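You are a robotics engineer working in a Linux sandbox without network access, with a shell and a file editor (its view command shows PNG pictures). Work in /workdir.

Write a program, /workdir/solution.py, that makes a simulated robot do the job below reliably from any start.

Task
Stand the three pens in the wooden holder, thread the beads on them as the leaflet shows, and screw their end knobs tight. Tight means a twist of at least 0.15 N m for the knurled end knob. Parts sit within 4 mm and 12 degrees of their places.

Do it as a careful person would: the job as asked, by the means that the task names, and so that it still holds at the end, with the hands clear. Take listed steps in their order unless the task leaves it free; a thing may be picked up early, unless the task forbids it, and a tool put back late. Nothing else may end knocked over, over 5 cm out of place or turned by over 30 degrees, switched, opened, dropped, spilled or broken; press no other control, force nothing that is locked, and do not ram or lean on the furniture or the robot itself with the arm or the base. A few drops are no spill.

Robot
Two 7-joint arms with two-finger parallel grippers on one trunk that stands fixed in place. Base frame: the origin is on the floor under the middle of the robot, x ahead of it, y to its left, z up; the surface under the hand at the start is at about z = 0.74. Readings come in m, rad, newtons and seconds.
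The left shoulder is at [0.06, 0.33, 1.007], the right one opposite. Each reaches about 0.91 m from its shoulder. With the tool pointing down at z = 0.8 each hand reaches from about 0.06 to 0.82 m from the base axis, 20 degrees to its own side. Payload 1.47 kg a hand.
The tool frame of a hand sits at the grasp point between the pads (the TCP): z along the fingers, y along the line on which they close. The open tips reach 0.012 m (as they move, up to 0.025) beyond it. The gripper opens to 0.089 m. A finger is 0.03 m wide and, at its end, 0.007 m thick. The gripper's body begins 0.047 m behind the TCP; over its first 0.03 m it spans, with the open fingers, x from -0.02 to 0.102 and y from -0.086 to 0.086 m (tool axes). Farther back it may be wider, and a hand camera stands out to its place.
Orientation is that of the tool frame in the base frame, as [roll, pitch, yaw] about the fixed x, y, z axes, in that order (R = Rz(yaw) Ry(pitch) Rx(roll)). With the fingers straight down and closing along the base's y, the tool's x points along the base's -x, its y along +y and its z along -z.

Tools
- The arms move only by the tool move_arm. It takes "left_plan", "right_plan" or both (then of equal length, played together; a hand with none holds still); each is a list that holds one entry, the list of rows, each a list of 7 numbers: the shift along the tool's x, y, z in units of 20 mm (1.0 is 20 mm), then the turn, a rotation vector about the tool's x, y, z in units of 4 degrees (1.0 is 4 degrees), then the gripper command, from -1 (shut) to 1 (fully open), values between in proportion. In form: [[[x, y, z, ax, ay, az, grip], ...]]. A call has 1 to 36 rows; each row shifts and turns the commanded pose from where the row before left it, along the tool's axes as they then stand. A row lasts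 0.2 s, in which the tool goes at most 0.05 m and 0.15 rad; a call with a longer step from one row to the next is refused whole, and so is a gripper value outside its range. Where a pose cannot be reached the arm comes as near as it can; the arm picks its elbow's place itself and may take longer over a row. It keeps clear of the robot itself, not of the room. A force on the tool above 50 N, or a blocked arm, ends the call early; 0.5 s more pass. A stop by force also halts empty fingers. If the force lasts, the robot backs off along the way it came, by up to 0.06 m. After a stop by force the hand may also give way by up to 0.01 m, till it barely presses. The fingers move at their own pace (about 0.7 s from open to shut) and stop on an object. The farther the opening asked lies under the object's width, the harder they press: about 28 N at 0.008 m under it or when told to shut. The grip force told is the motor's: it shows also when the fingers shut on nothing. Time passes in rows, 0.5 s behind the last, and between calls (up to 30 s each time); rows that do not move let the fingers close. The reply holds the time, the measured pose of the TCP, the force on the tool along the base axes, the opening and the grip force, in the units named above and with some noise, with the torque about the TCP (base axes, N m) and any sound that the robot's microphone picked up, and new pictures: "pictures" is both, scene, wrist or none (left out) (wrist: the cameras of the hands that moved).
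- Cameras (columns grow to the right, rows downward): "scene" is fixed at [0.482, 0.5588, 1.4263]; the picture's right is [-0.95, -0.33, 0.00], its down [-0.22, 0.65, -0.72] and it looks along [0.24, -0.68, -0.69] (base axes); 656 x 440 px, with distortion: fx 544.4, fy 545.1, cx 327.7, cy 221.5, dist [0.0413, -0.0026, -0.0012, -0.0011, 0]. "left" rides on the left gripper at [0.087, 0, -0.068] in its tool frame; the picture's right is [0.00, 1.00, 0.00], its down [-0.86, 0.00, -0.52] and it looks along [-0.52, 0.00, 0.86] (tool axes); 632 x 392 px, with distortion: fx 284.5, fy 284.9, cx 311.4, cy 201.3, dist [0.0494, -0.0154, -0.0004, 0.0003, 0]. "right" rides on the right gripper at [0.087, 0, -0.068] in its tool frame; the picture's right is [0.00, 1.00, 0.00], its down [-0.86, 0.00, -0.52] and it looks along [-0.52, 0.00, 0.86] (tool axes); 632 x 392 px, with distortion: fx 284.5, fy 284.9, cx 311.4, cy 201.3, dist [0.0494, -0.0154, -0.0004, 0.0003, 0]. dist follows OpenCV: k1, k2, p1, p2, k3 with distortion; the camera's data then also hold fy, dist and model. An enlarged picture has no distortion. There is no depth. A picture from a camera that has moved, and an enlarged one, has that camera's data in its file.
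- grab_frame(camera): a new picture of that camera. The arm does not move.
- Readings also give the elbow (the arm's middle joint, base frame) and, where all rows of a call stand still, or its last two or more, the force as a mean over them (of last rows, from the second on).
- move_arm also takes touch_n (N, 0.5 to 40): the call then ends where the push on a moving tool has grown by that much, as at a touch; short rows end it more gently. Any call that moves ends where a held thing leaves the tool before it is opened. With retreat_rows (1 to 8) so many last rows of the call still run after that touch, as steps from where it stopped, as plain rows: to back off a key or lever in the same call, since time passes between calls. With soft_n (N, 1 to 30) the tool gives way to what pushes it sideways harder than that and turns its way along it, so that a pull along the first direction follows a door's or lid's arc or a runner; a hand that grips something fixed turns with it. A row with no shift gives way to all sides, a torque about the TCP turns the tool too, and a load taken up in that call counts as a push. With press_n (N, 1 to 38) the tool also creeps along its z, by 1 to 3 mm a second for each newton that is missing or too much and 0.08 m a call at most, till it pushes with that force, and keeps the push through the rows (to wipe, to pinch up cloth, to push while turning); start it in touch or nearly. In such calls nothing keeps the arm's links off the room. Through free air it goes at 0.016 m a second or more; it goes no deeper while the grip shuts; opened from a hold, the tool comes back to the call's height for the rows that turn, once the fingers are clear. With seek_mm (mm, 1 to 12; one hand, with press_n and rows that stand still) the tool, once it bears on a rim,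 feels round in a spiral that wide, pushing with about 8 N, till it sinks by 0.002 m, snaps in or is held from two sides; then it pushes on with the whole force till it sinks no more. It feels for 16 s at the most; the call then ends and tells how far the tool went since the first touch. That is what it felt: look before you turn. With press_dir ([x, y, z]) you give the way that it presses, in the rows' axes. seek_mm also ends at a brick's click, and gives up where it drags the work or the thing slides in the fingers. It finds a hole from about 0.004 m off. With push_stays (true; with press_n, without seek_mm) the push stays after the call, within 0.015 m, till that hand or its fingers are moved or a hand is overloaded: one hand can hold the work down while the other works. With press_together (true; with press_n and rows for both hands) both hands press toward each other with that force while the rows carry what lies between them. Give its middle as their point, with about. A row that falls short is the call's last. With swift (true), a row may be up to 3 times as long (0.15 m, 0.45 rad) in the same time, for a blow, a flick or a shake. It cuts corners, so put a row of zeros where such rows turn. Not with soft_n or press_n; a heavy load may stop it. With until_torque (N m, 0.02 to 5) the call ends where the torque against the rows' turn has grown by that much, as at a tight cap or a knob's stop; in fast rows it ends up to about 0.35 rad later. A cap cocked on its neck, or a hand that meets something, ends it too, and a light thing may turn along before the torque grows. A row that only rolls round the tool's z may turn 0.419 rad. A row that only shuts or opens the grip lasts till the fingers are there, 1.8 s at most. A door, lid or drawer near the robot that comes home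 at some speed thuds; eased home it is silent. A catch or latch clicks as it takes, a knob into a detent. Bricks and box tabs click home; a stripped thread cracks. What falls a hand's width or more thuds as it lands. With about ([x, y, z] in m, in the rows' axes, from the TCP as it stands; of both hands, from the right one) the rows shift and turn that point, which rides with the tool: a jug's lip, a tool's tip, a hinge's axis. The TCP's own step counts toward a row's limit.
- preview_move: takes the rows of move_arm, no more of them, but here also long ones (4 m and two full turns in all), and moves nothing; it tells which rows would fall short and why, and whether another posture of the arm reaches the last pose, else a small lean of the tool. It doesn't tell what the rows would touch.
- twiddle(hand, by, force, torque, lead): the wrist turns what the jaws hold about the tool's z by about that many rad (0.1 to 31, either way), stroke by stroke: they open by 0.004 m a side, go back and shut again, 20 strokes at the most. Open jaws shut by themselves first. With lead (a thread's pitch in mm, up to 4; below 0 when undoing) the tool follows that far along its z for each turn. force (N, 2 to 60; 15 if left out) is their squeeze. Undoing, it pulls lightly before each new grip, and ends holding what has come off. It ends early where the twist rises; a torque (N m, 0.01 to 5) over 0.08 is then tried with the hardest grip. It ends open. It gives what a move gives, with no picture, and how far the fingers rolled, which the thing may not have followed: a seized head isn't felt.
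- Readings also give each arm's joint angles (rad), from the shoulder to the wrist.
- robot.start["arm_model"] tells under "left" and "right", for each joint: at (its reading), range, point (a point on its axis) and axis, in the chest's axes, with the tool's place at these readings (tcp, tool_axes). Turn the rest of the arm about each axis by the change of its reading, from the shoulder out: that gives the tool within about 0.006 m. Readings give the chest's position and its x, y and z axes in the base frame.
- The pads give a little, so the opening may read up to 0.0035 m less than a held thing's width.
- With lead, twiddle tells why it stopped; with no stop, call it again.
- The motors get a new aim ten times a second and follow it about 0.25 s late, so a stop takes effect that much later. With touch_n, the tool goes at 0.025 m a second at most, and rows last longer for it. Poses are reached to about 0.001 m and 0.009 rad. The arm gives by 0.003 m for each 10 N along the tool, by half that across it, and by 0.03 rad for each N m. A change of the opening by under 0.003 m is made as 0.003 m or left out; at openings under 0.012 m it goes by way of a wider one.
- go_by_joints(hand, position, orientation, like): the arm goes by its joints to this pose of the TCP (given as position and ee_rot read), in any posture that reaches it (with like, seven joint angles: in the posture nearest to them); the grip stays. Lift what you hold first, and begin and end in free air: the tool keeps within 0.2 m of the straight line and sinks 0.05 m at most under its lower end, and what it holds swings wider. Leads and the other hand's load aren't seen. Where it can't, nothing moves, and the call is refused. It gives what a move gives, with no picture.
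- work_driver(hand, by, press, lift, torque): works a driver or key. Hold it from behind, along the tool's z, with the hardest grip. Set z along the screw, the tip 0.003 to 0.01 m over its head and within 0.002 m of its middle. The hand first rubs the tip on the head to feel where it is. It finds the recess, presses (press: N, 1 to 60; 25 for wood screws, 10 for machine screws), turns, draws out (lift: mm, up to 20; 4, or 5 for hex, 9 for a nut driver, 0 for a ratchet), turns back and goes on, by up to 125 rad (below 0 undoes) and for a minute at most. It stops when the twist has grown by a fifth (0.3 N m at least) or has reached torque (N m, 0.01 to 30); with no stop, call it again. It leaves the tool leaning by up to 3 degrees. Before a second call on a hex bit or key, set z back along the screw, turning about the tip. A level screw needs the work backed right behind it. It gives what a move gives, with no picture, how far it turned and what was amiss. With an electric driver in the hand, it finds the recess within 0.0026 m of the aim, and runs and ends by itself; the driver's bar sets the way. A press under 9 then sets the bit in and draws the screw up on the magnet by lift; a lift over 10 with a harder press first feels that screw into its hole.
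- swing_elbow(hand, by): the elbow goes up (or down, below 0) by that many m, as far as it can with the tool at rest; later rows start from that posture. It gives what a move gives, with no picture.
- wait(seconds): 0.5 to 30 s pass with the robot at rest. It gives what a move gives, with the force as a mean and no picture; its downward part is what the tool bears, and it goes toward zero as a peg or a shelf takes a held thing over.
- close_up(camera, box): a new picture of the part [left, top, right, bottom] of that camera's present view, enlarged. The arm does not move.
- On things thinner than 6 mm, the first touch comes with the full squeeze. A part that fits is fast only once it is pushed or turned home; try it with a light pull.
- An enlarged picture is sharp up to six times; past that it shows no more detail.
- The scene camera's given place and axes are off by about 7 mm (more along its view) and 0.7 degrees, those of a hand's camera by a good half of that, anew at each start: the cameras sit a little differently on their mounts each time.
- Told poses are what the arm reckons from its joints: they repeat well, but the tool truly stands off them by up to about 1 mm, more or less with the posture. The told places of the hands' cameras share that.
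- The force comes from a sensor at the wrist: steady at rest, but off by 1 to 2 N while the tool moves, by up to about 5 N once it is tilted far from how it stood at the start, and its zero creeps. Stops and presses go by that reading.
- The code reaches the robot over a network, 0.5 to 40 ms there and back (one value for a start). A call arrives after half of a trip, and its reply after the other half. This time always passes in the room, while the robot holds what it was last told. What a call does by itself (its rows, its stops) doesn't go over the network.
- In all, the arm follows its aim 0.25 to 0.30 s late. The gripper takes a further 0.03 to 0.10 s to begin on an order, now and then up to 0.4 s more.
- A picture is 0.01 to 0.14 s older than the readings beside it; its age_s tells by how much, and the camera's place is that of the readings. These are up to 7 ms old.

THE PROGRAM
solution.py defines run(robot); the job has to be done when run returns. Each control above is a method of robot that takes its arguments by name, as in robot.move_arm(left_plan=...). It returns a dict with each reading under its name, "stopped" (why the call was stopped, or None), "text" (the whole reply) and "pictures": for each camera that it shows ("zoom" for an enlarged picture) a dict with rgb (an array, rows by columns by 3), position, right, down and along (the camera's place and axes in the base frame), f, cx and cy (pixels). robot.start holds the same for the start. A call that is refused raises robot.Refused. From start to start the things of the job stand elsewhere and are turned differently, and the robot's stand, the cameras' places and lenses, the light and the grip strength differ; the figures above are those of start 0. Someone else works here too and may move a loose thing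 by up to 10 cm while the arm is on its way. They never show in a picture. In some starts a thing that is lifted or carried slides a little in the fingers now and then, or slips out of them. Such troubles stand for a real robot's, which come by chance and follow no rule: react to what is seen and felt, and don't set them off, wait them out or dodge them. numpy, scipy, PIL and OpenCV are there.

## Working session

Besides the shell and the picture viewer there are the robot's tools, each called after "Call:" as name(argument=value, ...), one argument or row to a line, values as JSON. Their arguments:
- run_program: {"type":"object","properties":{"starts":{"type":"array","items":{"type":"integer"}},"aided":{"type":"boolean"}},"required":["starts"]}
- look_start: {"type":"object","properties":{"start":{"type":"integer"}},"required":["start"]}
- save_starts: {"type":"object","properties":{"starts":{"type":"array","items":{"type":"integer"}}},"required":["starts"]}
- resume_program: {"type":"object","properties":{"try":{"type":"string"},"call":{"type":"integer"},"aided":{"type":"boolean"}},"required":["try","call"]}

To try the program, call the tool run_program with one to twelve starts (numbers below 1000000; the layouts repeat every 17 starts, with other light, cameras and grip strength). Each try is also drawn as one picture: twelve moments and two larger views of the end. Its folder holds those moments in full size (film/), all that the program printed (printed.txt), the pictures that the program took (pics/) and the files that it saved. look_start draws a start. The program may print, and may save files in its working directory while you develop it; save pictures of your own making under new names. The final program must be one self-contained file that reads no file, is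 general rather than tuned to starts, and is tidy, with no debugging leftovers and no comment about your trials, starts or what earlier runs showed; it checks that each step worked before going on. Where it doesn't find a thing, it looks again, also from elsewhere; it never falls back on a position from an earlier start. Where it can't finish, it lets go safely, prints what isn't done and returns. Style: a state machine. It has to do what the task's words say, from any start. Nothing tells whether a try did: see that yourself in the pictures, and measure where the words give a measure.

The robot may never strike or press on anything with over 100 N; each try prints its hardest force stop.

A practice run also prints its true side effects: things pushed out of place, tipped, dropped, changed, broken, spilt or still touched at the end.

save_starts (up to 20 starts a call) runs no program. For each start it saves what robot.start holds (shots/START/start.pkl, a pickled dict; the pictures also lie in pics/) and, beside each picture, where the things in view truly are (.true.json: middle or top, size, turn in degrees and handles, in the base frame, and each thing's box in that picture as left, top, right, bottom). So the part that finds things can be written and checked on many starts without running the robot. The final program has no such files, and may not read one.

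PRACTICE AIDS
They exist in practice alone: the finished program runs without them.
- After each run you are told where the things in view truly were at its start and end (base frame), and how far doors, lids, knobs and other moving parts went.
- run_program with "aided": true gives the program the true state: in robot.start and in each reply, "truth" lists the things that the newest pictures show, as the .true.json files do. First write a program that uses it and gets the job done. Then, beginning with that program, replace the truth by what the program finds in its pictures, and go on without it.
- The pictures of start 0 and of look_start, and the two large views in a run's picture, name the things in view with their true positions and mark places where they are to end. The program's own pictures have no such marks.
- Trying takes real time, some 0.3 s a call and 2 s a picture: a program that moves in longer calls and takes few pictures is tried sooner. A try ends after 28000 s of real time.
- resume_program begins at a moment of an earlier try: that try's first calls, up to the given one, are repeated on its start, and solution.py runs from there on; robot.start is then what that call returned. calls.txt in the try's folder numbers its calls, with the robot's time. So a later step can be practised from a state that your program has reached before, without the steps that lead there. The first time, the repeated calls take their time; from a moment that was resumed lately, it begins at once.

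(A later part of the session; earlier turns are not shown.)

```bash
cd /workdir && cat dev/p6_bench.py
```

```text
# ------------------------------------------------------------------ the leaflet

BEAD_LAYERS = ((ROUND, 'round', ('white', 'orange', 'green')),
               (FLOWER, 'flower', ('red', 'white', 'yellow')),
               (ROUND, 'round', ('yellow', 'blue', 'pink')))
ROD_TOP = PEN_SEATED + PEN_LENGTH
STACK_FOOT = PEN_SEATED + COLLAR_TOP
THREAD_PITCH = 0.5 * MM
THREAD_TRAVEL = 3 * MM      # from where a knob's thread takes to where it meets the beads


class Part:
    """One step of the leaflet: what goes into or onto which hole. A pen has no shape or layer."""

    def __init__(self, name, colour, hole, shape=None, layer=None):
        self.name, self.colour, self.hole, self.shape, self.layer = name, colour, hole, shape, layer
        self.pose = None            # where it was last seen lying
        self.view = None            # and the picture of that
        self.near = None            # where to look for it first
        self.tried = []             # azimuths from which it could not be taken
        self.misses = 0             # how often it has missed its rod
        self.turned = 0.0           # how far a knob has been run down
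        self.placed = False         # it has been brought to its place and is to be looked for there
        self.done = False

    @property
    def seat(self):
        """The height of a threaded part's middle."""
        return STACK_FOOT + (self.layer + 0.5) * PART_HEIGHT

    @property
    def proud(self):
        """How far a knob still is above that."""
        return max(0.0, THREAD_TRAVEL - THREAD_PITCH * self.turned / (2 * np.pi)) if self.shape is KNOB else 0.0


def leaflet_steps():
    pens = list(zip(HOLES, PEN_COLOURS))
    parts = [Part(f'{colour} pen', colour, hole) for hole, colour in pens]
    for layer, (shape, kind, colours) in enumerate(BEAD_LAYERS):
        parts += [Part(f'{colour} {kind} bead', colour, hole, shape, layer) for hole, colour in zip(HOLES, colours)]
    return parts + [Part(f'knob of the {colour} pen', 'grey', hole, KNOB, 3) for hole, colour in pens]


# ------------------------------------------------------------------ the bench

WORK_SPOT = upright([0.415, 0.02, HOLDER_TOP], 16 * DEG)
LOW_TRAVEL = TABLE + 0.065
GRIP_DEPTH = 18 * MM        # how far past the TCP a bead's or knob's middle is held
OVERHEAD = 0.062            # with the hand this far back, its camera looks almost straight down on a thing
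PARKED_JOINTS = (0.0, -0.1, 0.0, 2.1, 0.0, 1.0, -0.4)
PLAY = 5 * MM               # between an open finger and the thing
PICK_PLAY = 3 * MM          # and where a neighbour may be near


class Bench:
    """What the robot knows of the table, and how its hands look at it and get about on it."""

    def __init__(self, robot):
        self.left, self.right = self.hands = Hand(robot, 'left'), Hand(robot, 'right')
        self.hand = self.left
        self.parts = leaflet_steps()
        self.holder = None
        self.holder_lost = False

    def other(self, hand):
        return self.left if hand is self.right else self.right

    @property
    def row(self):
        """The direction of the holder's row of holes, away from the robot."""
        return wrap(bearing(self.holder.R[:, 0]), np.pi)

    def on_axis(self, part, z):
        return at_height(self.holder(HOLES[part.hole]), z)

    # ---- getting about

    def obstacles(self):
        """Points (x, y, z, radius) that cover the holder and what stands in it."""
        grid = np.mgrid[-85:86:10, -37.5:38:12.5, -30:1:15].reshape(3, -1).T * MM
        points = [np.c_[self.holder(grid), np.zeros(len(grid))]]
        for part in self.parts:
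            if part.placed and part.shape:
                points.append([[*self.on_axis(part, part.seat), part.shape.radius]])
            elif part.placed:
                points.append([[*self.on_axis(part, z), 8 * MM if z < STACK_FOOT - 5 * MM else 3 * MM]
                               for z in np.arange(HOLDER_TOP, ROD_TOP, 5 * MM)])
        return np.vstack(points)

    def use(self, hand):
        """Let that hand work, with the other one out of its way."""
        self.park(self.other(hand))
        self.hand = hand

    def park(self, hand, ahead=0.55, aside=0.3):
        """Bring the hand aside by its joints, which keeps the elbow from swinging out."""
        spot = Pose([ahead, aside * hand.side, 0.99], tool_axes(-25 * DEG * hand.side, 10 * DEG))
        if norm(hand.aim.p - spot.p) > 0.02:
            hand.rise(spot.p[2])
            hand.unwind()
            if not hand.swing_to(spot, PARKED_JOINTS):
                hand.roll(hand.side * hand.read('joint angles')[6])
                self.travel(hand, spot)

    def travel(self, hand, target, floor=LOW_TRAVEL):
        """Go to the pose by the lowest way that keeps clear of the holder and the pens."""
        if target is None:
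            raise Trouble('the place is out of reach')
        hand.lift_elbow()
        obstacles = self.obstacles() if self.holder else None
        for z in np.arange(floor, 0.98, 0.015):
            stops = hand.raised(hand.aim, z), hand.raised(target, z), target
            if obstacles is None:
                break
            gaps = [hand.clearance(pose, obstacles) for pose in hand.path(stops, 0.012)]
            if min(gaps) >= min(gaps[0], gaps[-1], 0.022) - MM:
                break
        if abs(target.p[1]) > 0.38:
            hand.go(*stops, touch_n=10)     # so far out, a wall or a basket may be in the way
        else:
            hand.go(*stops)

    def come_sideways(self, hand, point, azimuth):
        """Go to the point with the fingers down, then raise them halfway towards the azimuth.

        Turning first and raising afterwards leaves the wrist above the hand, clear of the table.
        """
        self.travel(hand, Pose(point, tool_axes(azimuth)))
        hand.lift_elbow(0.37)
        hand.go(Pose(point, tool_axes(azimuth, 45 * DEG)))
        hand.lift_elbow(0.41)

    def room_around(self, hand, point, holder_counts):
        """Look at the table there; gives a function that tells how far some points are from any thing on it."""
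        aside = 0.5 * hand.side if hand.held else 0.0
        self.travel(hand, hand.viewpoint(at_height(point, TABLE), 0.0, 0.34, aside, -0.22, 10 * DEG))
        plan = Plan(hand.look(), TABLE, point - 0.22, point + 0.22, 2 * MM)
        busy = plan.edges() | ~plan.seen
        holder = plan.covered(np.vstack([holder_corners(self.holder, 0.02, z) for z in (0, -HOLDER_SIZE[2])]))
        busy = busy | holder if holder_counts else busy & ~holder
        room = cv2.distanceTransform((~busy).astype(np.uint8), cv2.DIST_L2, 3) * plan.step
        return lambda points: plan.at(room, points).min()

    def clear_spot(self, hand, wanted, size, shifts):
        """The pose nearest to the wanted one at which a patch of that size is bare table."""
        room = self.room_around(hand, wanted.p, holder_counts=wanted is not WORK_SPOT)
        patch = wanted(np.mgrid[-0.5:0.5:21j, -0.5:0.5:11j, 0:1].reshape(3, -1).T * [*size[:2], 0])

        def cost(shift):
            return norm(shift) + 20 * max(0.0, 0.014 - room(patch + shift))

        best = min((np.array([x, y, 0.0]) for x, y in itertools.product(*shifts)), key=cost)
        print('   spot', best, round(cost(best), 3), room(patch + best))  #DBG
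        if room(patch + best) < 2 * MM:
            raise Trouble('there is no bare place on the table')
        return wanted.shifted(best)

    # ---- the holder

    def calibrate_on_holder(self, hand, azimuth):
        """Look at the holes from several sides to learn how the camera sits; gives the pictures."""
        hand.opening = 0.02
        views = []
        for turned, distance, right in ((0, 0.28, 0), (0, 0.17, 0.6), (0, 0.17, -0.6), (-80, 0.16, 0), (80, 0.16, 0)):
            pose = hand.viewpoint(self.holder.p, azimuth + turned * DEG, distance, right)
            if pose:
                self.travel(hand, pose)
                views.append(hand.look(self.holder.p, 0.16))
        found = calibrate(views, self.holder)
        print('   calibration', hand.name, len(views), found and (found[0].p / MM, rotvec(found[0].R) / DEG, found[1].p, round(found[2] / MM, 2)))  #DBG
        if found is None or found[2] > 0.5 * MM:
            raise Trouble('the holes of the holder were not seen well')
        hand.fix, holder, _ = found
        self.holder = upright(at_height(holder.p, HOLDER_TOP), bearing(holder.R[:, 0]))
        for view in views:
            view.pose = view.told * hand.fix
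        return views

    def accept_holder(self, holder):
        """Take the new pose, keeping which end is which; gives how far the holder has moved."""
        before = self.holder or holder
        if holder.R[:, 0] @ before.R[:, 0] < 0:
            holder = holder * upright([0, 0, 0], np.pi)
        self.holder = holder
        return holder_shift(holder, before)

    def track_holder(self, hand, allowed=8 * MM):
        """Bring the holder's pose up to date from where the hand is."""
        holder = follow_holder(hand.look(), self.holder)
        if holder is None:
            self.holder_lost = True
            raise Trouble('the holder is not where it was')
        moved = self.accept_holder(holder)
        if moved > 1.5 * MM: print('   holder moved', round(moved / MM, 1))  #DBG
        if moved > allowed:
            raise Trouble('the holder was moved')

    def holder_is_handy(self):
        off = np.abs(self.holder.p - WORK_SPOT.p)
        return off[0] < 0.05 and off[1] < 0.1 and abs(self.row - bearing(WORK_SPOT.R[:, 0])) < 8 * DEG

    def plan_carry(self, spot):
        """The easiest hand, grip (in the holder's axes) and end pose to bring the holder to the spot."""
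        plans = []
        for hand, end, pitch, back, flip in itertools.product(
                self.hands, (0, np.pi), np.arange(0, 46, 15) * DEG, (0, 0.02, 0.04), (0, np.pi)):
            grip = Pose(-back * heading(end) - 7 * MM * UP, tool_axes(end, pitch))
            goal = spot * upright([0, 0, 0], flip)
            poses = [self.holder * grip, goal * grip]
            if all(hand.can_reach(pose.shifted(UP * lift)) for pose in poses for lift in (0, 0.06)):
                twists = [abs(hand.twist(pose)) for pose in poses]
                cost = pitch + 25 * back + 5 * hand.stretch(poses[0]) + 0.15 * sum(np.square(twists))
                plans.append((cost, hand, grip, goal))
        if not plans:
            raise Trouble('the holder is out of reach')
        return min(plans, key=lambda plan: plan[0])[1:]

    # ---- finding parts

    def lookouts(self, part):
        """Hands and the points to look at: where the part should be, its tray, then the whole table."""
        hand = self.right if part.shape in (ROUND, FLOWER) else self.left
        if part.near is not None:
            x, y = np.clip(part.near[:2], (0.38, -0.32), (0.8, 0.32))
            for nearer in (0.0, 0.08):
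                yield self.left if y > 0.05 else self.right if y < -0.05 else hand, np.array([x - nearer, y, TABLE])
        tray = 0.62 if part.shape else 0.7, 0.22
        for x, y in (tray, (0.5, 0.28), (0.36, 0.14), (0.68, 0.0), (0.5, 0.0), (0.78, 0.25)):
            for who in (hand, self.other(hand)):
                yield who, np.array([x, y * who.side, TABLE])

    def note_place(self, part):
        """Remember where the part lies, as the place to look first for it and for those of its tray."""
        part.near = part.pose.p if part.shape else part.pose([0, 0, 0.07])
        for other in self.parts:
            if other.near is None and other.shape is KNOB:
                if not part.shape and other.hole == part.hole:
                    other.near = part.pose([0, 0, -0.035])
            elif other.near is None and bool(other.shape) == bool(part.shape):
                other.near = part.near

    def hidden_by_pens(self, eye, point):
        """Whether a standing pen or its beads are in front of that point."""
        tops = self.obstacles()
        tops = tops[tops[:, 3] > 0]
        aside = np.linalg.norm(np.cross(tops[:, :3] - eye, unit(point - eye)), axis=1)
        return bool(np.any(aside < tops[:, 3] + 2 * MM))

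    def on_top_or_table(self, view, spot):
        """Where a part that shows at this spot of the table is: there, or on the holder in front of it."""
        on_top = view.on_level(view.project(spot), HOLDER_TOP + PART_HEIGHT / 2)
        return on_top if np.all(np.abs(self.holder.local(on_top)[:2]) < HOLDER_SIZE[:2] / 2) else spot

    def see_pen(self, hand, part):
        """Each pose at which the pen seems to lie, with the picture of it."""
        for middle, yaw in pen_spots(hand.look(), part.colour):
            if self.hidden_by_pens(hand.camera.p, middle) or not within_reach(middle):
                continue
            view = hand.look(middle, 0.19)
            fit = max((fit_lying_pen(view, lying_pen(view.on_level(view.project(middle), z), yaw + half))
                       for half in (0, np.pi) for z in (PEN_ON_RAILS, TABLE + 7 * MM)), key=lambda fit: fit.share)
            if rod_contrast(view, end_for_end(fit.pose)) > rod_contrast(view, fit.pose):
                fit = fit_lying_pen(view, end_for_end(fit.pose))
            print('   candidate', middle, fit.pose.p, fit.pose.axis, rounded(fit.support), round(rod_contrast(view, fit.pose), 2))  #DBG
            if (fit.support.get('barrel', 0) > 0.5 and rod_contrast(view, fit.pose) > 0.08
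                    and pen_colour(view, fit.pose) == part.colour):
                yield fit.pose, view

    def candidates(self, hand, part, around):
        if part.shape is KNOB:
            yield from filter(within_reach, outline_spots(hand.look(around, 0.15), KNOB))
        yield from likely_spots(hand.look(), part.colour)

    def see_turned(self, hand, part, around):
        """Each pose at which the bead or knob seems to lie, with the picture of it."""
        tried = []
        for spot in self.candidates(hand, part, around):
            if self.hidden_by_pens(hand.camera.p, spot) or any(norm(spot - old) < 8 * MM for old in tried):
                continue
            tried.append(spot)
            view = hand.look(spot, 0.08)
            pose = identify(view, part.shape, self.on_top_or_table(view, spot))
            if pose and (part.shape is KNOB or colour_at(view, pose.p) == part.colour):
                yield part.shape.best_way_up(pose), view

    # ---- planning grasps

    def pen_grasp(self, hand, part, backwards=False):
        """The tool pose on a lying pen, or None. It leans so that the wrist is high once the pen is upright."""
        pen = part.pose
        on_rails = pen([0, 0, 0.05])[2] > PEN_ON_RAILS - 4 * MM and abs(pen.axis[2]) < 0.08 and len(part.tried) % 2 == 0
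        along, depth, most = (55 * MM, 15 * MM, 12) if on_rails else (66 * MM, 20 * MM, 2)
        way = -pen.axis if backwards else pen.axis
        obstacles = self.obstacles()
        for lean in np.arange(most, -2, -1) * DEG:
            axes = tool_axes(bearing(way), np.arcsin(way[2]) - lean)
            grasp = Pose(pen([0, 0, along]) - axes[:, 2] * depth, axes)
            if hand.can_reach(grasp, 3 * MM) and hand.clearance(grasp, obstacles, 0.026) > 2 * MM:
                return grasp
        return None

    def turned_grasp(self, hand, part):
        """The best tool pose on a bead or knob, or None. A toppled one is taken by the fingers' corners.

        Where no grasp suits the way it lies, any that gets it out into the open will do.
        """
        pose = part.pose
        around = hand.outward(pose.p) / 2 + np.arange(24) * 15 * DEG
        if pose.axis[2] > 0.9:
            azimuths = bearing(pose.R[:, 0]) + (18 + np.arange(10) * 36) * DEG if part.shape.petals else around
            ways = itertools.product(azimuths, (0.0, 9 * MM, -9 * MM), np.array([0, 10, -10, 20]) * DEG)
        elif pose.axis[2] < -0.9:
            ways = itertools.product(around, [-10 * MM], [0.0])
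        else:
            ends = (1, -1) if part.shape is not KNOB and pose.axis[2] < 0.35 else (1,)
            ways = [(bearing(end * pose.axis), -10 * MM, 0.0) for end in ends]
        anyhow = itertools.product(around, (0.0, 10 * MM, -10 * MM), np.array([0, 15, -15, 30, -30]) * DEG)
        return self.best_grasp(hand, part, [(0.0, *way) for way in ways] + [(1.8, *way) for way in anyhow])

    def best_grasp(self, hand, part, ways):
        """Of these ways (drawback, azimuth, place across the fingers, pitch), the one with the most room."""
        pose = part.pose
        half = part.shape.half_width(pose) + PICK_PLAY
        plan = Plan(part.view, pose.p[2], pose.p - 0.04, pose.p + 0.04, 0.5 * MM)
        busy = plan.things() & ~plan.covered(pose(1.25 * part.shape.surface[::23]))
        ends = np.array([[x, side * (half + y), FINGERTIP] for x in np.linspace(-17, 17, 19) * MM
                         for y in np.linspace(-1, 11, 7) * MM for side in (1, -1)])
        floor = pose(part.shape.surface)[:, 2].min() + 2.5 * MM
        obstacles, best = self.obstacles(), (np.inf, None)
        for cost, azimuth, aside, pitch in ways:
            axes = tool_axes(azimuth, pitch)
            grasp = Pose(pose.p - axes @ [aside, 0, GRIP_DEPTH], axes)
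            lift = max(0.0, floor - grasp(ends)[:, 2].min())
            grasp = grasp * Pose([0, 0, -lift])
            cost += (0.25 * abs(wrap(azimuth - hand.outward(pose.p) / 2)) + 60 * abs(aside) + 4 * abs(pitch)
                     + 6 * np.sqrt(plan.at(busy, grasp(ends)).mean())
                     + 2 * sum(abs(wrap(azimuth - old, np.pi)) < 25 * DEG for old in part.tried))
            if (cost < best[0] and lift < 4.5 * MM and hand.can_reach(grasp)
                    and min(hand.clearance(grasp.shifted(UP * z), obstacles, 2 * half) for z in (0, 0.025)) > 1.5 * MM):
                best = cost, grasp
        return best[1]

    def grasp_for(self, hand, part):
        if part.shape:
            return self.turned_grasp(hand, part)
        return self.pen_grasp(hand, part) or self.pen_grasp(hand, part, backwards=True)

    # ---- measuring

    def refit_pen(self, hand, part):
        view = hand.look(part.pose([0, 0, 0.065]), 0.15)
        fits = [fit_lying_pen(view, part.pose * Pose(UP * slide)) for slide in (0.0, 16 * MM, -16 * MM)]
        fit = next((fit for fit in fits if fit.share > 0.8), None)
        if fit is None:
            fit = max(fits[0], fit_slanted_pen([part.view, view], part.pose), key=lambda fit: fit.share)
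        print('   pen', round(fit.share, 2), fit.pose.axis, (fit.pose.p - part.pose.p) / MM, rounded(fit.support))  #DBG
        other_way = rod_contrast(view, end_for_end(fit.pose)) > rod_contrast(view, fit.pose)
        if fit.support.get('barrel', 0) < 0.5 or other_way:
            raise Trouble(f'the {part.name} is not where it was')
        part.pose = fit.pose

    def refit_turned(self, hand, part, earlier=None):
        """Bring a lying part's pose up to date, with an earlier picture for its height; gives the picture."""
        view = hand.look(part.pose.p, 0.04)
        standing = part.pose.axis[2] > 0.9
        orientations = [part.pose.R] + ([] if standing or earlier else part.shape.toppled())
        fit = fit_resting(view, part.shape, part.pose.p, orientations, 4 * MM if earlier else 8 * MM)
        print('   part', (fit.pose.p - part.pose.p) / MM, fit.pose.p / MM, fit.pose.axis, round(fit.match, 2))  #DBG
        if fit.match < 0.4:
            raise Trouble(f'the {part.name} is not where it was')
        if earlier:
            unsure = spread(2, 2, 2, 0.2 if standing else 5, 5 if part.shape.petals else 0.01)
            fit = Fit([earlier, view], part.shape, fit.pose, unsure, behind_fingers, reaches=(12, 7, 4, 3, 2))
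        part.pose = upright(fit.pose.p, bearing(fit.pose.R[:, 0])) if standing else part.shape.best_way_up(fit.pose)
        return view

    def measure_pen(self, hand, part):
        """Bring up to date how the pen lies in the fingers."""
        view = hand.look()
        was = view.tool * hand.held
        rolled = np.interp(hand.width / MM, (12.0, 12.9, 13.4), (30, 20, 0)) * DEG
        start, _ = search(view, pen_outline, was * upright([0, 0, 0], rolled), spread(3, 0.5, 6, 0.01, 0.01), 12 * MM,
                          behind_fingers)
        unsure = [2 * MM, MM, 5 * MM, 0.5 * DEG, 5 * DEG, 2 * DEG]
        fit = Fit([view], pen_outline, start, unsure, behind_fingers, reaches=(10, 7, 4, 3, 2))
        d = was.inverse() * fit.pose  #DBG
        print('   held pen', d.p / MM, rotvec(d.R) / DEG, rounded(fit.support), hand.width)  #DBG
        if fit.share < 0.55 or not hand.holding:
            hand.unsure = True
            raise Trouble(f'the {part.name} has slid in the fingers')
        held = view.tool.inverse() * fit.pose
        hand.held = Pose(held.p, frame_along(held.axis, [0, 0, -1]))

    def measure_turned(self, hand, part):
        """Bring up to date how the bead or knob sits in the fingers."""
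        view = hand.look(hand.pose(hand.held.p), 0.04)
        fit = fit_held(view, part.shape, view.tool * hand.held)
        held = view.tool.inverse() * fit.pose
        print('   held', held.p / MM, hand.held.p / MM, held.axis, round(fit.match, 2), hand.width)  #DBG
        if fit.match < 0.4 or not hand.holding:
            hand.unsure = True
            raise Trouble(f'the {part.name} has slid in the fingers')
        # One picture tells the direction well and the distance poorly, so the least slide is assumed.
        ray = unit(held.p - view.tool.local(view.eye))
        slid = (held.p - hand.held.p) * [1, 0, 1]
        doubt = 1 / (1 + (0.3 + norm(np.cross(slid, ray)) / MM) ** 2)
        tilted = angle_between(held.axis, hand.held.axis) > 3.5 * DEG
        hand.held = Pose(held.p - doubt * (slid @ ray) * ray, held.R if tilted else hand.held.R)

    def see_rod(self, hand, part):
        """Where the top of the part's rod is."""
        guess = upright(self.on_axis(part, ROD_TOP))
        view = hand.look(guess.p, 0.03)

        def outline(eye):
            return rod_outline(eye, min(ROD_TOP - part.seat + PART_HEIGHT / 2, 15 * MM))

        pose, _ = search(view, outline, guess, spread(3, 3, 0.01, 0.01, 0.01), 7 * MM)
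        fit = Fit([view], outline, pose, spread(1, 1, 0.1, 1, 0.01), reaches=(4, 3, 2))
        print('   rod', (fit.pose.p - guess.p) / MM, rounded(fit.support))  #DBG
        if fit.share < 0.66:
            raise Trouble('the rod is not in sight')
        return fit.pose.p

    def off_the_beads(self, hand, part):
        """How far the held knob is from the axis of the bead beneath it."""
        beneath = at_height(hand.pose(hand.held.p), part.seat - PART_HEIGHT)
        view = hand.look(beneath, 0.045)
        fit = fit_resting(view, ROUND, beneath, ROUND.standing(), 6 * MM)
        print('   beneath', (view.on_level(view.project(fit.pose.p), beneath[2]) - beneath) / MM, rounded(fit.support))  #DBG
        return norm(view.on_level(view.project(fit.pose.p), beneath[2]) - beneath)

    def see_standing(self, hand, part):
        """Whether a pen stands home in the part's hole, and not on its rim."""
        pen = Pose(self.on_axis(part, PEN_SEATED), self.holder.R)
        view = hand.look(pen([0, 0, 0.085]), 0.13)
        home, caught = (fit_standing_pen(view, pen.shifted(UP * z)) for z in (0.0, ON_RIM))
        print('   standing', (home.pose.p - pen.p) / MM, rounded(home.support), (caught.pose.p - pen.p) / MM, rounded(caught.support))  #DBG
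        collar = home.support.get('collar', 0)
        return home.support.get('barrel', 0) > 0.55 and collar > max(0.55, caught.support.get('collar', 0))

    def see_threaded(self, hand, part):
        """The pose of the bead or knob on its rod, or None. In doubt the hand looks from further sides."""
        seat = self.on_axis(part, part.seat + part.proud)
        aside = np.copysign(70 * DEG, hand.twist(hand.aim))
        for angle in (0.0, aside, aside):
            hand.roll(angle)
            fit = fit_resting(hand.look(seat, 0.045), part.shape, seat, part.shape.standing(), 6 * MM)
            print('   threaded', (fit.pose.p - seat) / MM, round(fit.match, 2), rounded(fit.support))  #DBG
            if fit.match > 0.45 and norm(fit.pose.p - seat) < 8 * MM:
                return fit.pose
        return None
```

```bash
cd /workdir && cat dev/p5_hand.py; cat dev/p2_view.py
```

```text
# ------------------------------------------------------------------ a hand

FULL_OPENING = 0.0889
FINGERTIP = 0.024       # how far the nearly shut fingers reach past the TCP
MAX_ROWS = 36
ARM_LENGTH = 0.649      # shoulder to wrist, stretched
WRIST_BACK = 0.247      # from the TCP back to the wrist, along the tool
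WRIST_ASIDE = 0.076     # and across the tool
WRIST_RADIUS = 0.043
CAMERA_BLOCK = (0.0, 0.104, -1, 0.028, -0.1, -0.047)
BODY_BLOCK = (-0.055, 0.055, -1, 0.055, -0.26, -0.083)


class Trouble(Exception):
    """A step did not go as planned; the state machine looks again and starts it anew."""


class Hand:
    """One arm with its gripper and camera."""

    def __init__(self, robot, name):
        self.robot, self.name = robot, name
        self.side = 1 if name == 'left' else -1
        start = robot.start
        chest = Pose(start['chest position'], np.transpose(start['chest axes']))
        self.shoulder = chest(start['arm_model'][name]['point'][0])
        self.reading = start
        self.aim = self.pose
        self.opening = FULL_OPENING
        self.held = None                # pose of the held thing in the tool's axes
        self.unsure = False             # it has slid so that this pose is not known
        self.fix = Pose([0, 0, 0])
        self.blank = View(start['pictures'][name])
        self.table = self.blank.table
        self.mount_samples = []
        self.view_of(start['pictures'][name])

    # readings

    def read(self, what):
        return self.reading[f'{self.name}_{what}']

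    @property
    def pose(self):
        return Pose(self.read('position'), Rotation.from_euler('xyz', self.read('ee_rot')).as_matrix())

    @property
    def width(self):
        return self.read('grip_width')

    @property
    def holding(self):
        return self.opening == 0 and self.width > 2.5 * MM

    @property
    def level(self):
        """Whether the fingers point sideways rather than down."""
        return self.aim.axis[2] > -0.8

    def call(self, control, **arguments):
        try:
            self.reading = getattr(self.robot, control)(**arguments)
        except self.robot.Refused as refusal:
            raise Trouble(f'{control} was refused: {refusal}')
        return self.reading['stopped']

    # camera

    @property
    def mount(self):
        return CAMERA_MOUNT.nudged(np.median(self.mount_samples, 0))

    @property
    def camera(self):
        return self.pose * self.mount * self.fix

    def view_of(self, picture):
        if len(self.mount_samples) < 25:
            seen = (self.pose * CAMERA_MOUNT).inverse() * View(picture).told
            self.mount_samples.append(np.r_[seen.p, rotvec(seen.R)])
        return View(picture, self.fix, self.mount, self.table, self.width)

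    def look(self, point=None, span=None):
        """A picture; with `point`, enlarged so that it is about `span` high around that point."""
        if point is None:
            return self.view_of(self.robot.grab_frame(camera=self.name)['pictures'][self.name])
        local = self.camera.local(point)
        size = self.blank.size
        zoom = np.clip(size[1] * max(local[2], 0.02) / (self.blank.focal[1] * span), 1.05, 6)
        half = np.round(size / zoom / 2)
        middle = np.clip(np.round(self.blank.pixels(local)), half, size - half)
        box = [int(v) for v in np.r_[middle - half, middle + half]]
        return self.view_of(self.robot.close_up(camera=self.name, box=box)['pictures']['zoom'])

    def viewpoint(self, point, azimuth, distance, right=0.0, down=-0.3, pitch=0.0):
        """A tool pose in reach that shows `point` at that distance and that place in the picture."""
        for more in np.arange(0, 56, 5) * DEG:
            axes = tool_axes(azimuth, pitch + more)
            pose = Pose(point - axes @ CAMERA_MOUNT(np.array([right, down, 1.0]) * distance), axes)
            if self.can_reach(pose):
                return pose
        return None

    # reach

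    def stretch(self, pose):
        """The length of arm that this pose needs."""
        to_shoulder = pose.local(self.shoulder) + [0, 0, WRIST_BACK]
        return float(np.hypot(to_shoulder[2], norm(to_shoulder[:2]) - WRIST_ASIDE))

    def outward(self, point):
        return bearing(point - self.shoulder)

    def twist(self, pose):
        """How far the camera's side is turned from the way that the arm points."""
        return wrap(bearing(np.cross(pose.R[:, 1], -UP)) - self.outward(pose([0, 0, -WRIST_BACK / 2])))

    def azimuth(self, pose):
        """The camera's side, counted so that the last joint never passes its end."""
        return self.outward(pose([0, 0, -WRIST_BACK / 2])) + self.twist(pose)

    def can_reach(self, pose, spare=8 * MM):
        return 0.24 < self.stretch(pose) < ARM_LENGTH - spare and abs(self.twist(pose)) < 140 * DEG

    def raised(self, pose, z):
        """The pose at that height or above, drawn in as far as the arm's length asks."""
        if pose.p[2] >= z:
            return pose
        pose = Pose(at_height(pose.p, z), pose.R)
        while self.stretch(pose) > ARM_LENGTH - 3 * MM:
            pose = pose.shifted(-2 * MM * heading(self.outward(pose([0, 0, -WRIST_BACK]))))
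        return pose

    def clearance(self, pose, points, opening=None):
        """The least distance between the hand at that pose and the points (x, y, z, radius)."""
        half = (self.opening if opening is None else opening) / 2
        blocks = [(-FINGER_HALF_WIDTH, FINGER_HALF_WIDTH, half + inner, half + outer, low, high)
                  for inner, outer, low, high in FINGER_BLOCKS]
        blocks += [(-0.022, 0.022, -1, half + 0.045, -0.085, -0.047), CAMERA_BLOCK, BODY_BLOCK]
        if self.holding:
            blocks.append((-0.012, 0.012, -1, 0.012, 0.0, 0.03))
        local = pose.local(points[:, :3])[:, None]
        local[..., 1] = np.abs(local[..., 1])
        blocks = np.array(blocks)
        outside = np.maximum(np.maximum(blocks[:, ::2] - local, local - blocks[:, 1::2]), 0)
        return float((np.linalg.norm(outside, axis=-1) - points[:, 3:]).min())

    # motion

    def path(self, stops, step):
        """Poses from the present aim through the stops, one for each row."""
        poses = [self.aim]
        for end in stops:
            start = poses[-1]
            a0, a1 = self.azimuth(start), self.azimuth(end)
            lean0, lean1 = turn(-UP * a0) @ start.R, turn(-UP * a1) @ end.R
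            lean = rotvec(lean0.T @ lean1)
            count = max(1, int(np.ceil(max(norm(end.p - start.p) / step, np.hypot(a1 - a0, norm(lean)) / 0.12))))
            poses += [Pose(start.p + t * (end.p - start.p), turn(UP * (a0 + t * (a1 - a0))) @ lean0 @ turn(t * lean))
                      for t in np.arange(1, count + 1) / count]
        return poses

    def send(self, steps, **options):
        grip = float(np.clip(2 * self.opening / FULL_OPENING - 1, -1, 1))
        rows = [[float(v) for v in np.r_[step.p / 0.02, rotvec(step.R) / (4 * DEG), grip]] for step in steps]
        return self.call('move_arm', **{f'{self.name}_plan': [rows]}, **options)

    def move(self, *stops, step=0.03, settle=1, **options):
        """Go through the poses; gives the reason if the move was stopped on the way."""
        poses = self.path(stops, step)
        poses += poses[-1:] * settle
        for first in range(0, len(poses) - 1, MAX_ROWS):
            batch = poses[first:first + MAX_ROWS + 1]
            stopped = self.send([a.inverse() * b for a, b in zip(batch, batch[1:])], **options)
            error = batch[-1].inverse() * self.pose
            astray = 'press_n' not in options and (norm(error.p) > 6 * MM or norm(rotvec(error.R)) > 3 * DEG)
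            if stopped or astray:
                self.aim = self.pose
                return stopped or 'the pose is out of reach'
            self.aim = batch[-1]
        if 'press_n' in options:
            self.aim = self.pose
        elif 'touch_n' not in options:
            self.aim = self.aim.nudged(0.3 * np.r_[error.p, rotvec(error.R)])
        return None

    def go(self, *stops, **options):
        """A move that has to arrive."""
        stopped = self.move(*stops, **options)
        if stopped:
            raise Trouble(f'{self.name} arm: {stopped}')

    def roll(self, angle, push=0.0, **options):
        """Push on a little and turn clockwise about the tool's axis; gives the turn and why it ended early."""
        if abs(angle) < DEG:
            return 0.0, None
        before = self.azimuth(self.aim)
        count = int(np.ceil(abs(angle) / 0.41))
        stopped = self.send([Pose(UP * push)] + [upright([0, 0, 0], angle / count)] * count, **options)
        self.aim = self.pose if stopped else self.aim * upright(UP * push, angle)
        return before - self.azimuth(self.aim), stopped

    def lift_elbow(self, limit=0.39):
        """Swing the elbow back up once it has strayed out to the side or in to the trunk."""
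        if not 0.12 < self.read('elbow')[1] * self.side < limit:
            was = self.read('elbow')  #DBG
            self.call('swing_elbow', hand=self.name, by=0.15)
            print('   elbow', self.name, was, self.read('elbow'), (self.pose.p - self.aim.p) / MM)  #DBG
            self.aim = self.pose

    def unwind(self):
        """With the upper arm upright, turn its two joints back, so that the elbow can later lean forward."""
        self.lift_elbow(0.375)
        joints = list(self.read('joint angles'))
        if abs(joints[0]) > 0.9:
            joints[:3] = 0.0, joints[1] * np.cos(joints[0]), wrap(joints[0] + joints[2])
            self.swing_to(self.pose, joints)

    def swing_to(self, pose, joints):
        """Go to the pose by the joints, in the posture nearest to these; tells whether there was a way."""
        was = self.read('joint angles')  #DBG
        try:
            self.call('go_by_joints', hand=self.name, position=pose.p.tolist(), like=[float(angle) for angle in joints],
                      orientation=Rotation.from_matrix(pose.R).as_euler('xyz').tolist())
        except Trouble:
            print('   swing refused', self.name, was)  #DBG
            return False
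        print('   swing', self.name, np.round(was, 1), np.round(self.read('joint angles'), 1), self.read('elbow'), (self.pose.p - pose.p) / MM)  #DBG
        self.aim = self.pose
        return norm(self.aim.p - pose.p) < 0.01

    def grip(self, opening):
        self.opening = opening
        self.send([Pose([0, 0, 0])])

    def back_off(self, distance):
        self.go(self.aim * Pose([0, 0, -distance]), step=0.012)

    def rise(self, z):
        self.go(self.raised(self.aim, z), step=0.012)


# ------------------------------------------------------------------ pictures

CAMERA_MOUNT = Pose([0.087, 0.0, -0.068], frame_along([-0.517, 0.0, 0.856], [0.0, 1.0, 0.0]))
FINGER_HALF_WIDTH = 0.0165
FINGER_BLOCKS = ((-0.001, 0.010, -0.05, 0.026), (0.0, 0.016, -0.05, 0.006), (0.0, 0.05, -0.06, -0.018))
COLOUR_MIX = np.array([[0.33, 0.34, 0.33], [1.1, -1.1, 0.0], [0.45, 0.45, -0.9]], np.float32)


class View:
    """One picture. `fix` is the camera's true seat relative to its told place; `table` the table's colour."""

    def __init__(self, picture, fix=Pose([0, 0, 0]), mount=CAMERA_MOUNT, table=(100, 90, 70), opening=0.09):
        self.rgb = np.asarray(picture['rgb'])
        self.table = np.asarray(table, np.float32)
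        self.opening = opening
        axes = np.column_stack([picture['right'], picture['down'], picture['along']])
        self.told = Pose(picture['position'], Rotation.from_matrix(axes).as_matrix())
        self.pose = self.told * fix
        self.tool = self.told * mount.inverse()
        self.focal = np.array([picture['f'], picture.get('fy', picture['f'])], float)
        self.centre = np.array([picture['cx'], picture['cy']], float)
        self.dist = np.array(picture.get('dist', np.zeros(5)), float)
        self.size = np.array(self.rgb.shape[1::-1])
        self.floor = 0.12 * float(np.percentile(self.rgb[::4, ::4], 90)) + 2
        self._blurred, self._directions = {}, {}

    @property
    def eye(self):
        return self.pose.p

    def pixels(self, local):
        depth = np.maximum(local[..., 2], 1e-3)
        x = np.clip(local[..., 0] / depth, -2, 2)
        y = np.clip(local[..., 1] / depth, -2, 2)
        k1, k2, p1, p2, _ = self.dist
        r2 = x * x + y * y
        gain = 1 + k1 * r2 + k2 * r2 * r2
        u = x * gain + 2 * p1 * x * y + p2 * (r2 + 2 * x * x)
        v = y * gain + 2 * p2 * x * y + p1 * (r2 + 2 * y * y)
        return np.stack([u, v], -1) * self.focal + self.centre

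    def project(self, points):
        return self.pixels(self.pose.local(points))

    def inside(self, uv, margin=2):
        return np.all((uv >= margin) & (uv <= self.size - 1 - margin), axis=-1)

    def ray(self, uv):
        uv = np.asarray(uv, float)
        local = np.r_[(uv - self.centre) / self.focal, 1.0]
        for _ in range(8):
            local[:2] += (uv - self.pixels(local)) / self.focal * 0.9
        return unit(self.pose.R @ local)

    def on_level(self, uv, z):
        ray = self.ray(uv)
        return self.eye + ray * (z - self.eye[2]) / ray[2]

    def scale(self, point):
        """Pixels per metre at that point."""
        return self.focal[0] / max(self.pose.local(point)[2], 0.01)

    def blurred(self, blur):
        if blur not in self._blurred:
            self._blurred[blur] = cv2.GaussianBlur(self.rgb.astype(np.float32), (0, 0), blur)
        return self._blurred[blur]

    def tones(self, blur):
        """Log brightness and two log colour ratios."""
        return np.log(self.blurred(blur) + self.floor) @ COLOUR_MIX.T

    def directions(self, shrink):
        """For each pixel of a shrunk picture, the cosine and sine of twice its edge's angle; small if faint."""
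        if shrink not in self._directions:
            tones = cv2.resize(self.tones(0.6 + 0.5 * shrink), None, fx=1 / shrink, fy=1 / shrink,
                               interpolation=cv2.INTER_AREA)
            gx, gy = cv2.Sobel(tones, cv2.CV_32F, 1, 0) / 8, cv2.Sobel(tones, cv2.CV_32F, 0, 1) / 8
            xx, yy, xy = (gx * gx).sum(-1), (gy * gy).sum(-1), (gx * gy).sum(-1)
            damp = xx + yy + 2 * np.median(xx + yy) + 1e-5
            self._directions[shrink] = (xx - yy) / damp, 2 * xy / damp
        return self._directions[shrink]

    def colours(self, points):
        """The colours at those of the points that are in sight."""
        uv = self.project(points)
        return sample(self.blurred(1.1), uv[None])[0][self.inside(uv) & ~behind_fingers(self, points)]

    def tint(self, rgb):
        """The same three tones, counted from those of the table."""
        floor = 0.04 * self.table.mean()
        return np.log((rgb + floor) / (self.table + floor)) @ COLOUR_MIX.T


def sample(image, uv, border=cv2.BORDER_REPLICATE):
    uv = uv.astype(np.float32)
    return cv2.remap(image, uv[..., 0], uv[..., 1], cv2.INTER_LINEAR, borderMode=border)


def behind_fingers(view, points):
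    """Which of the points the hand's own fingers hide."""
    eye, half = view.tool.local(view.eye), view.opening / 2
    rays = view.tool.local(points) - eye
    hidden = np.zeros(rays.shape[:-1], bool)
    for inner, outer, low, high in FINGER_BLOCKS:
        for side in (1, -1):
            a = (np.array([-FINGER_HALF_WIDTH, side * (half + inner), low]) - eye) / (rays + 1e-9)
            b = (np.array([FINGER_HALF_WIDTH, side * (half + outer), high]) - eye) / (rays + 1e-9)
            enter, leave = np.minimum(a, b).max(-1), np.maximum(a, b).min(-1)
            hidden |= (enter < leave) & (enter < 1) & (leave > 0)
    return hidden


class Plan:
    """A picture redrawn as a map of the level plane at height z."""

    def __init__(self, view, z, low, high, step=MM):
        self.view, self.z, self.step = view, z, step
        self.low = np.array(low[:2], float)
        x, y = np.meshgrid(np.arange(low[0], high[0], step), np.arange(low[1], high[1], step))
        self.points = np.stack([x, y, np.full_like(x, z)], -1)
        self.uv = view.project(self.points)
        self.seen = view.inside(self.uv) & (view.pose.local(self.points)[..., 2] > 0.02)
        self.seen[self.seen] = ~behind_fingers(view, self.points[self.seen])
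        blur = max(0.7, 0.4 * step * view.scale(view.on_level(view.size / 2, z)))
        self.tint = view.tint(sample(view.blurred(blur), self.uv))

    def point(self, column_row):
        return np.r_[self.low + np.asarray(column_row) * self.step, self.z]

    def cells(self, points):
        return (np.asarray(points)[..., :2] - self.low) / self.step

    def covered(self, points):
        """The cells that a body with these corner points hides."""
        eye = self.view.eye
        rays = points - eye
        return polygon(self.seen.shape, self.cells(eye + rays * (self.z - eye[2]) / rays[:, 2:])) > 0

    def edges(self):
        """The cells in which something other than a bare surface shows."""
        tint = cv2.GaussianBlur(self.tint, (0, 0), 0.8)
        slope = np.sqrt((cv2.Sobel(tint, cv2.CV_32F, 1, 0) ** 2 + cv2.Sobel(tint, cv2.CV_32F, 0, 1) ** 2).sum(-1)) / 8
        return (slope > 0.045) & self.seen

    def things(self):
        """The cells with sharp edges or a strong colour; the soft borders of shadows do not count."""
        tint = cv2.GaussianBlur(self.tint, (0, 0), 0.8)
        sharp = np.linalg.norm(tint - cv2.GaussianBlur(tint, (0, 0), 1.2), axis=-1) > 0.025
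        busy = (sharp | (np.linalg.norm(tint[..., 1:], axis=-1) > 0.55)) & self.seen
        return cv2.morphologyEx(busy.astype(np.uint8), cv2.MORPH_CLOSE, np.ones((5, 5), np.uint8)) > 0

    def at(self, cell_map, points):
        return sample(cell_map.astype(np.float32), self.cells(points)[None], cv2.BORDER_CONSTANT)[0]


def polygon(shape, cells):
    mask = np.zeros(shape, np.float32)
    cv2.fillConvexPoly(mask, cv2.convexHull(np.round(cells * 8).astype(np.int32)), 1.0, cv2.LINE_8, 3)
    return mask


# ------------------------------------------------------------------ outlines
# An outline is a list of edges in a part's own axes. An edge is (name, points, tangents).

def line(name, a, b, count):
    a, b = np.array(a, float), np.array(b, float)
    share = (np.arange(count)[:, None] + 0.5) / count
    return name, a + share * (b - a), np.tile(unit(b - a), (count, 1))


def ring(name, radius, z, count, start=0.0, span=2 * np.pi):
    a = start + span * (np.arange(count) + 0.5) / count
    points = np.column_stack([radius * np.cos(a), radius * np.sin(a), np.full(count, z)])
    return name, points, np.column_stack([-np.sin(a), np.cos(a), np.zeros(count)])


def flanks(name, radius, z0, z1, eye, count):
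    """The two sides of a cylinder as seen from `eye`."""
    swing = np.arccos(min(radius / max(norm(eye[:2]), 1e-6), 1.0))
    sides = [radius * heading(bearing(eye) + sign * swing) for sign in (1, -1)]
    return [line(name, sides[0] + UP * z0, sides[0] + UP * z1, count),
            line(name, sides[1] + UP * z1, sides[1] + UP * z0, count)]


def hexagon(flats, z=0.0):
    return np.array([flats / np.sqrt(3) * heading((30 + 60 * k) * DEG) + UP * z for k in range(6)])


class Trace:
    """A part's outline as it falls in one view."""

    def __init__(self, view, outline, pose, hidden=None):
        edges = [e for e in outline(pose.local(view.eye)) if len(e[1])]
        self.view = view
        names = np.concatenate([[e[0]] * len(e[1]) for e in edges])
        local = np.vstack([e[1] for e in edges])
        tangents = np.vstack([e[2] for e in edges])
        uv = view.project(pose(local))
        along = unit(view.project(pose(local + 0.1 * MM * tangents)) - uv)
        keep = view.inside(uv, 4)
        if hidden is not None:
            keep &= ~hidden(view, pose(local))
        self.names, self.local, self.uv, self.along = names[keep], local[keep], uv[keep], along[keep]
        self.across = self.along[:, ::-1] * [1, -1]

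    def slopes(self, pose):
        """How each point's pixel moves with the six ways of nudging the pose."""
        return np.stack([(self.view.project(pose.nudged(step)(self.local)) - self.uv) / 1e-5
                         for step in 1e-5 * np.eye(6)], -1)

    def edges(self, reach, blur):
        """For each point the nearby edge: its offset in pixels and its strength."""
        offsets = np.arange(-reach - 1, reach + 1.01, 0.5)
        lines = self.uv[:, None] + offsets[:, None] * self.across[:, None]
        image = self.view.blurred(blur)
        profile = np.mean([sample(image, lines + shift * blur * self.along[:, None])
                           for shift in (-3, -1.5, 0, 1.5, 3)], 0)
        profile = (profile / (profile.mean(1, keepdims=True) + self.view.floor)) @ COLOUR_MIX.T
        strength = np.linalg.norm(profile[:, 2:] - profile[:, :-2], axis=-1) * blur
        offsets = offsets[1:-1]
        left, mid, right = strength[:, :-2], strength[:, 1:-1], strength[:, 2:]
        worth = (mid > left) * (mid >= right) * mid / (mid + 0.03)
        worth = worth * np.exp(-0.5 * (offsets[1:-1] / (0.8 * reach)) ** 2)
        rows, best = np.arange(len(mid)), worth.argmax(1)
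        a, b, c = left[rows, best], mid[rows, best], right[rows, best]
        fine = np.clip(0.25 * (a - c) / np.minimum(a - 2 * b + c, -1e-9), -0.5, 0.5)
        return offsets[1:-1][best] + fine, b * (worth[rows, best] > 0)

    def agreement(self):
        """For each point, how well the picture's edge runs along the outline: 0 on average in mere grain."""
        cos2, sin2 = (sample(part, self.uv[None])[0] for part in self.view.directions(1))
        a, b = self.across.T
        return (a * a - b * b) * cos2 + 2 * a * b * sin2

    def match_map(self, reach, shrink):
        """How well the outline matches for each shift of it in the picture."""
        n = int(np.ceil(reach / shrink))
        cos2, sin2 = (np.pad(part, n + 1) for part in self.view.directions(shrink))
        total = np.zeros((2 * n + 1, 2 * n + 1), np.float32)
        cells = np.round((self.uv + 0.5) / shrink - 0.5).astype(int) + 1
        for (u, v), (a, b) in zip(cells, self.across):
            window = np.s_[v:v + 2 * n + 1, u:u + 2 * n + 1]
            total += np.float32(a * a - b * b) * cos2[window] + np.float32(2 * a * b) * sin2[window]
        return total / max(len(cells), 1), (np.arange(2 * n + 1) - n) * shrink


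def search(view, outline, pose, spread, reach, hidden=None):
    """Slide the outline over the picture by up to `reach`; gives the best pose and its match."""
    trace = Trace(view, outline, pose, hidden)
    if len(trace.uv) < 8:
        return pose, 0.0
    pixels = reach * view.scale(pose(trace.local.mean(0)))
    total, shifts = trace.match_map(pixels, int(np.clip(round(view.scale(pose.p) * 0.15 * MM), 1, 3)))
    total -= 0.03 * (shifts[:, None] ** 2 + shifts ** 2) / pixels ** 2
    row, column = np.unravel_index(total.argmax(), total.shape)
    slopes = trace.slopes(pose).reshape(-1, 6) * spread
    wanted = np.tile([shifts[column], shifts[row]], len(trace.uv))
    step = np.linalg.solve(slopes.T @ slopes + len(wanted) * 0.3 * np.eye(6), slopes.T @ wanted)
    return pose.nudged(step * spread), float(total.max())


class Fit:
    """A part's pose refined on the edges in one or more views.

    `spread` is how far the pose may be from `prior` in each of its six ways, and `support` the
    share of each named edge that was found where the fitted outline has it. `share` is that of
    the whole outline, `match` how well the picture's edges run along it, and `score` the sum of that.
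    """

    def __init__(self, views, outline, pose, spread, hidden=None, prior=None, reaches=(7, 4, 3, 2)):
        prior = prior or pose
        spread = np.asarray(spread, float)
        self.pose, self.support, self.count = pose, {}, 0
        self.share = self.match = self.score = 0.0
        for reach in reaches:
            rows, offsets, weights, names = [], [], [], []
            for view in views:
                trace = Trace(view, outline, self.pose, hidden)
                if len(trace.uv):
                    offset, strength = trace.edges(reach, 1.5 if reach > 4 else 1.1)
                    rows.append(np.einsum('ni,nij->nj', trace.across, trace.slopes(self.pose)))
                    offsets.append(offset)
                    weights.append(strength ** 2 / (strength ** 2 + 0.02 ** 2))
                    names.append(trace.names)
            if not rows:
                return
            rows, offsets = np.vstack(rows) * spread, np.concatenate(offsets)
            weights, names = np.concatenate(weights), np.concatenate(names)
            drift = self.pose.inverse() * prior
            pull = np.r_[drift.p, rotvec(drift.R)] / spread
            step = np.zeros(6)
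            for width in (reach, 0.5 * reach, 0.3 * reach, 0.3 * reach, 0.3 * reach):
                w = weights / (1 + ((offsets - rows @ step) / width) ** 2) ** 2
                step = np.linalg.solve(rows.T @ (rows * w[:, None]) + np.eye(6), rows.T @ (offsets * w) + pull)
            self.pose = self.pose.nudged(step * spread)
        good = np.exp(-0.5 * (offsets - rows @ step) ** 2) * np.minimum(weights / 0.4, 1)
        self.count = len(good)
        self.support = {str(name): float(good[names == name].mean()) for name in set(names)}
        self.share = float(good.mean())
        trace = Trace(views[-1], outline, self.pose, hidden)
        if len(trace.uv):
            self.match, self.score = float(trace.agreement().mean()), float(trace.agreement().sum())

    @property
    def merit(self):
        """For choosing between outlines of different length: a clean match counts for more than a long one."""
        return self.score * self.match ** 2


def spread(x, y, z, tilt, spin):
    """How unsure a pose is: millimetres along its axes, degrees of tilt and of spin."""
    return np.array([x * MM, y * MM, z * MM, tilt * DEG, tilt * DEG, spin * DEG])
```

```bash
cd /workdir && grep -l twiddle dev/*.py dev_backup_0*/*.py; grep -il twiddle runs/*/calls.txt; for f in $(grep -il twiddle runs/*/calls.txt); do echo == $f; grep -i twiddle $f | cut -c1-330 | head -12; done
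```

```text
runs/014_start4/calls.txt
runs/015_start4/calls.txt
runs/016_start4/calls.txt
== runs/014_start4/calls.txt
312 460.9 s twiddle
315 482.7 s twiddle
318 503.6 s twiddle
== runs/015_start4/calls.txt
306 507.9 s twiddle
== runs/016_start4/calls.txt
306 507.8 s twiddle
309 564.6 s twiddle
312 589.6 s twiddle
```

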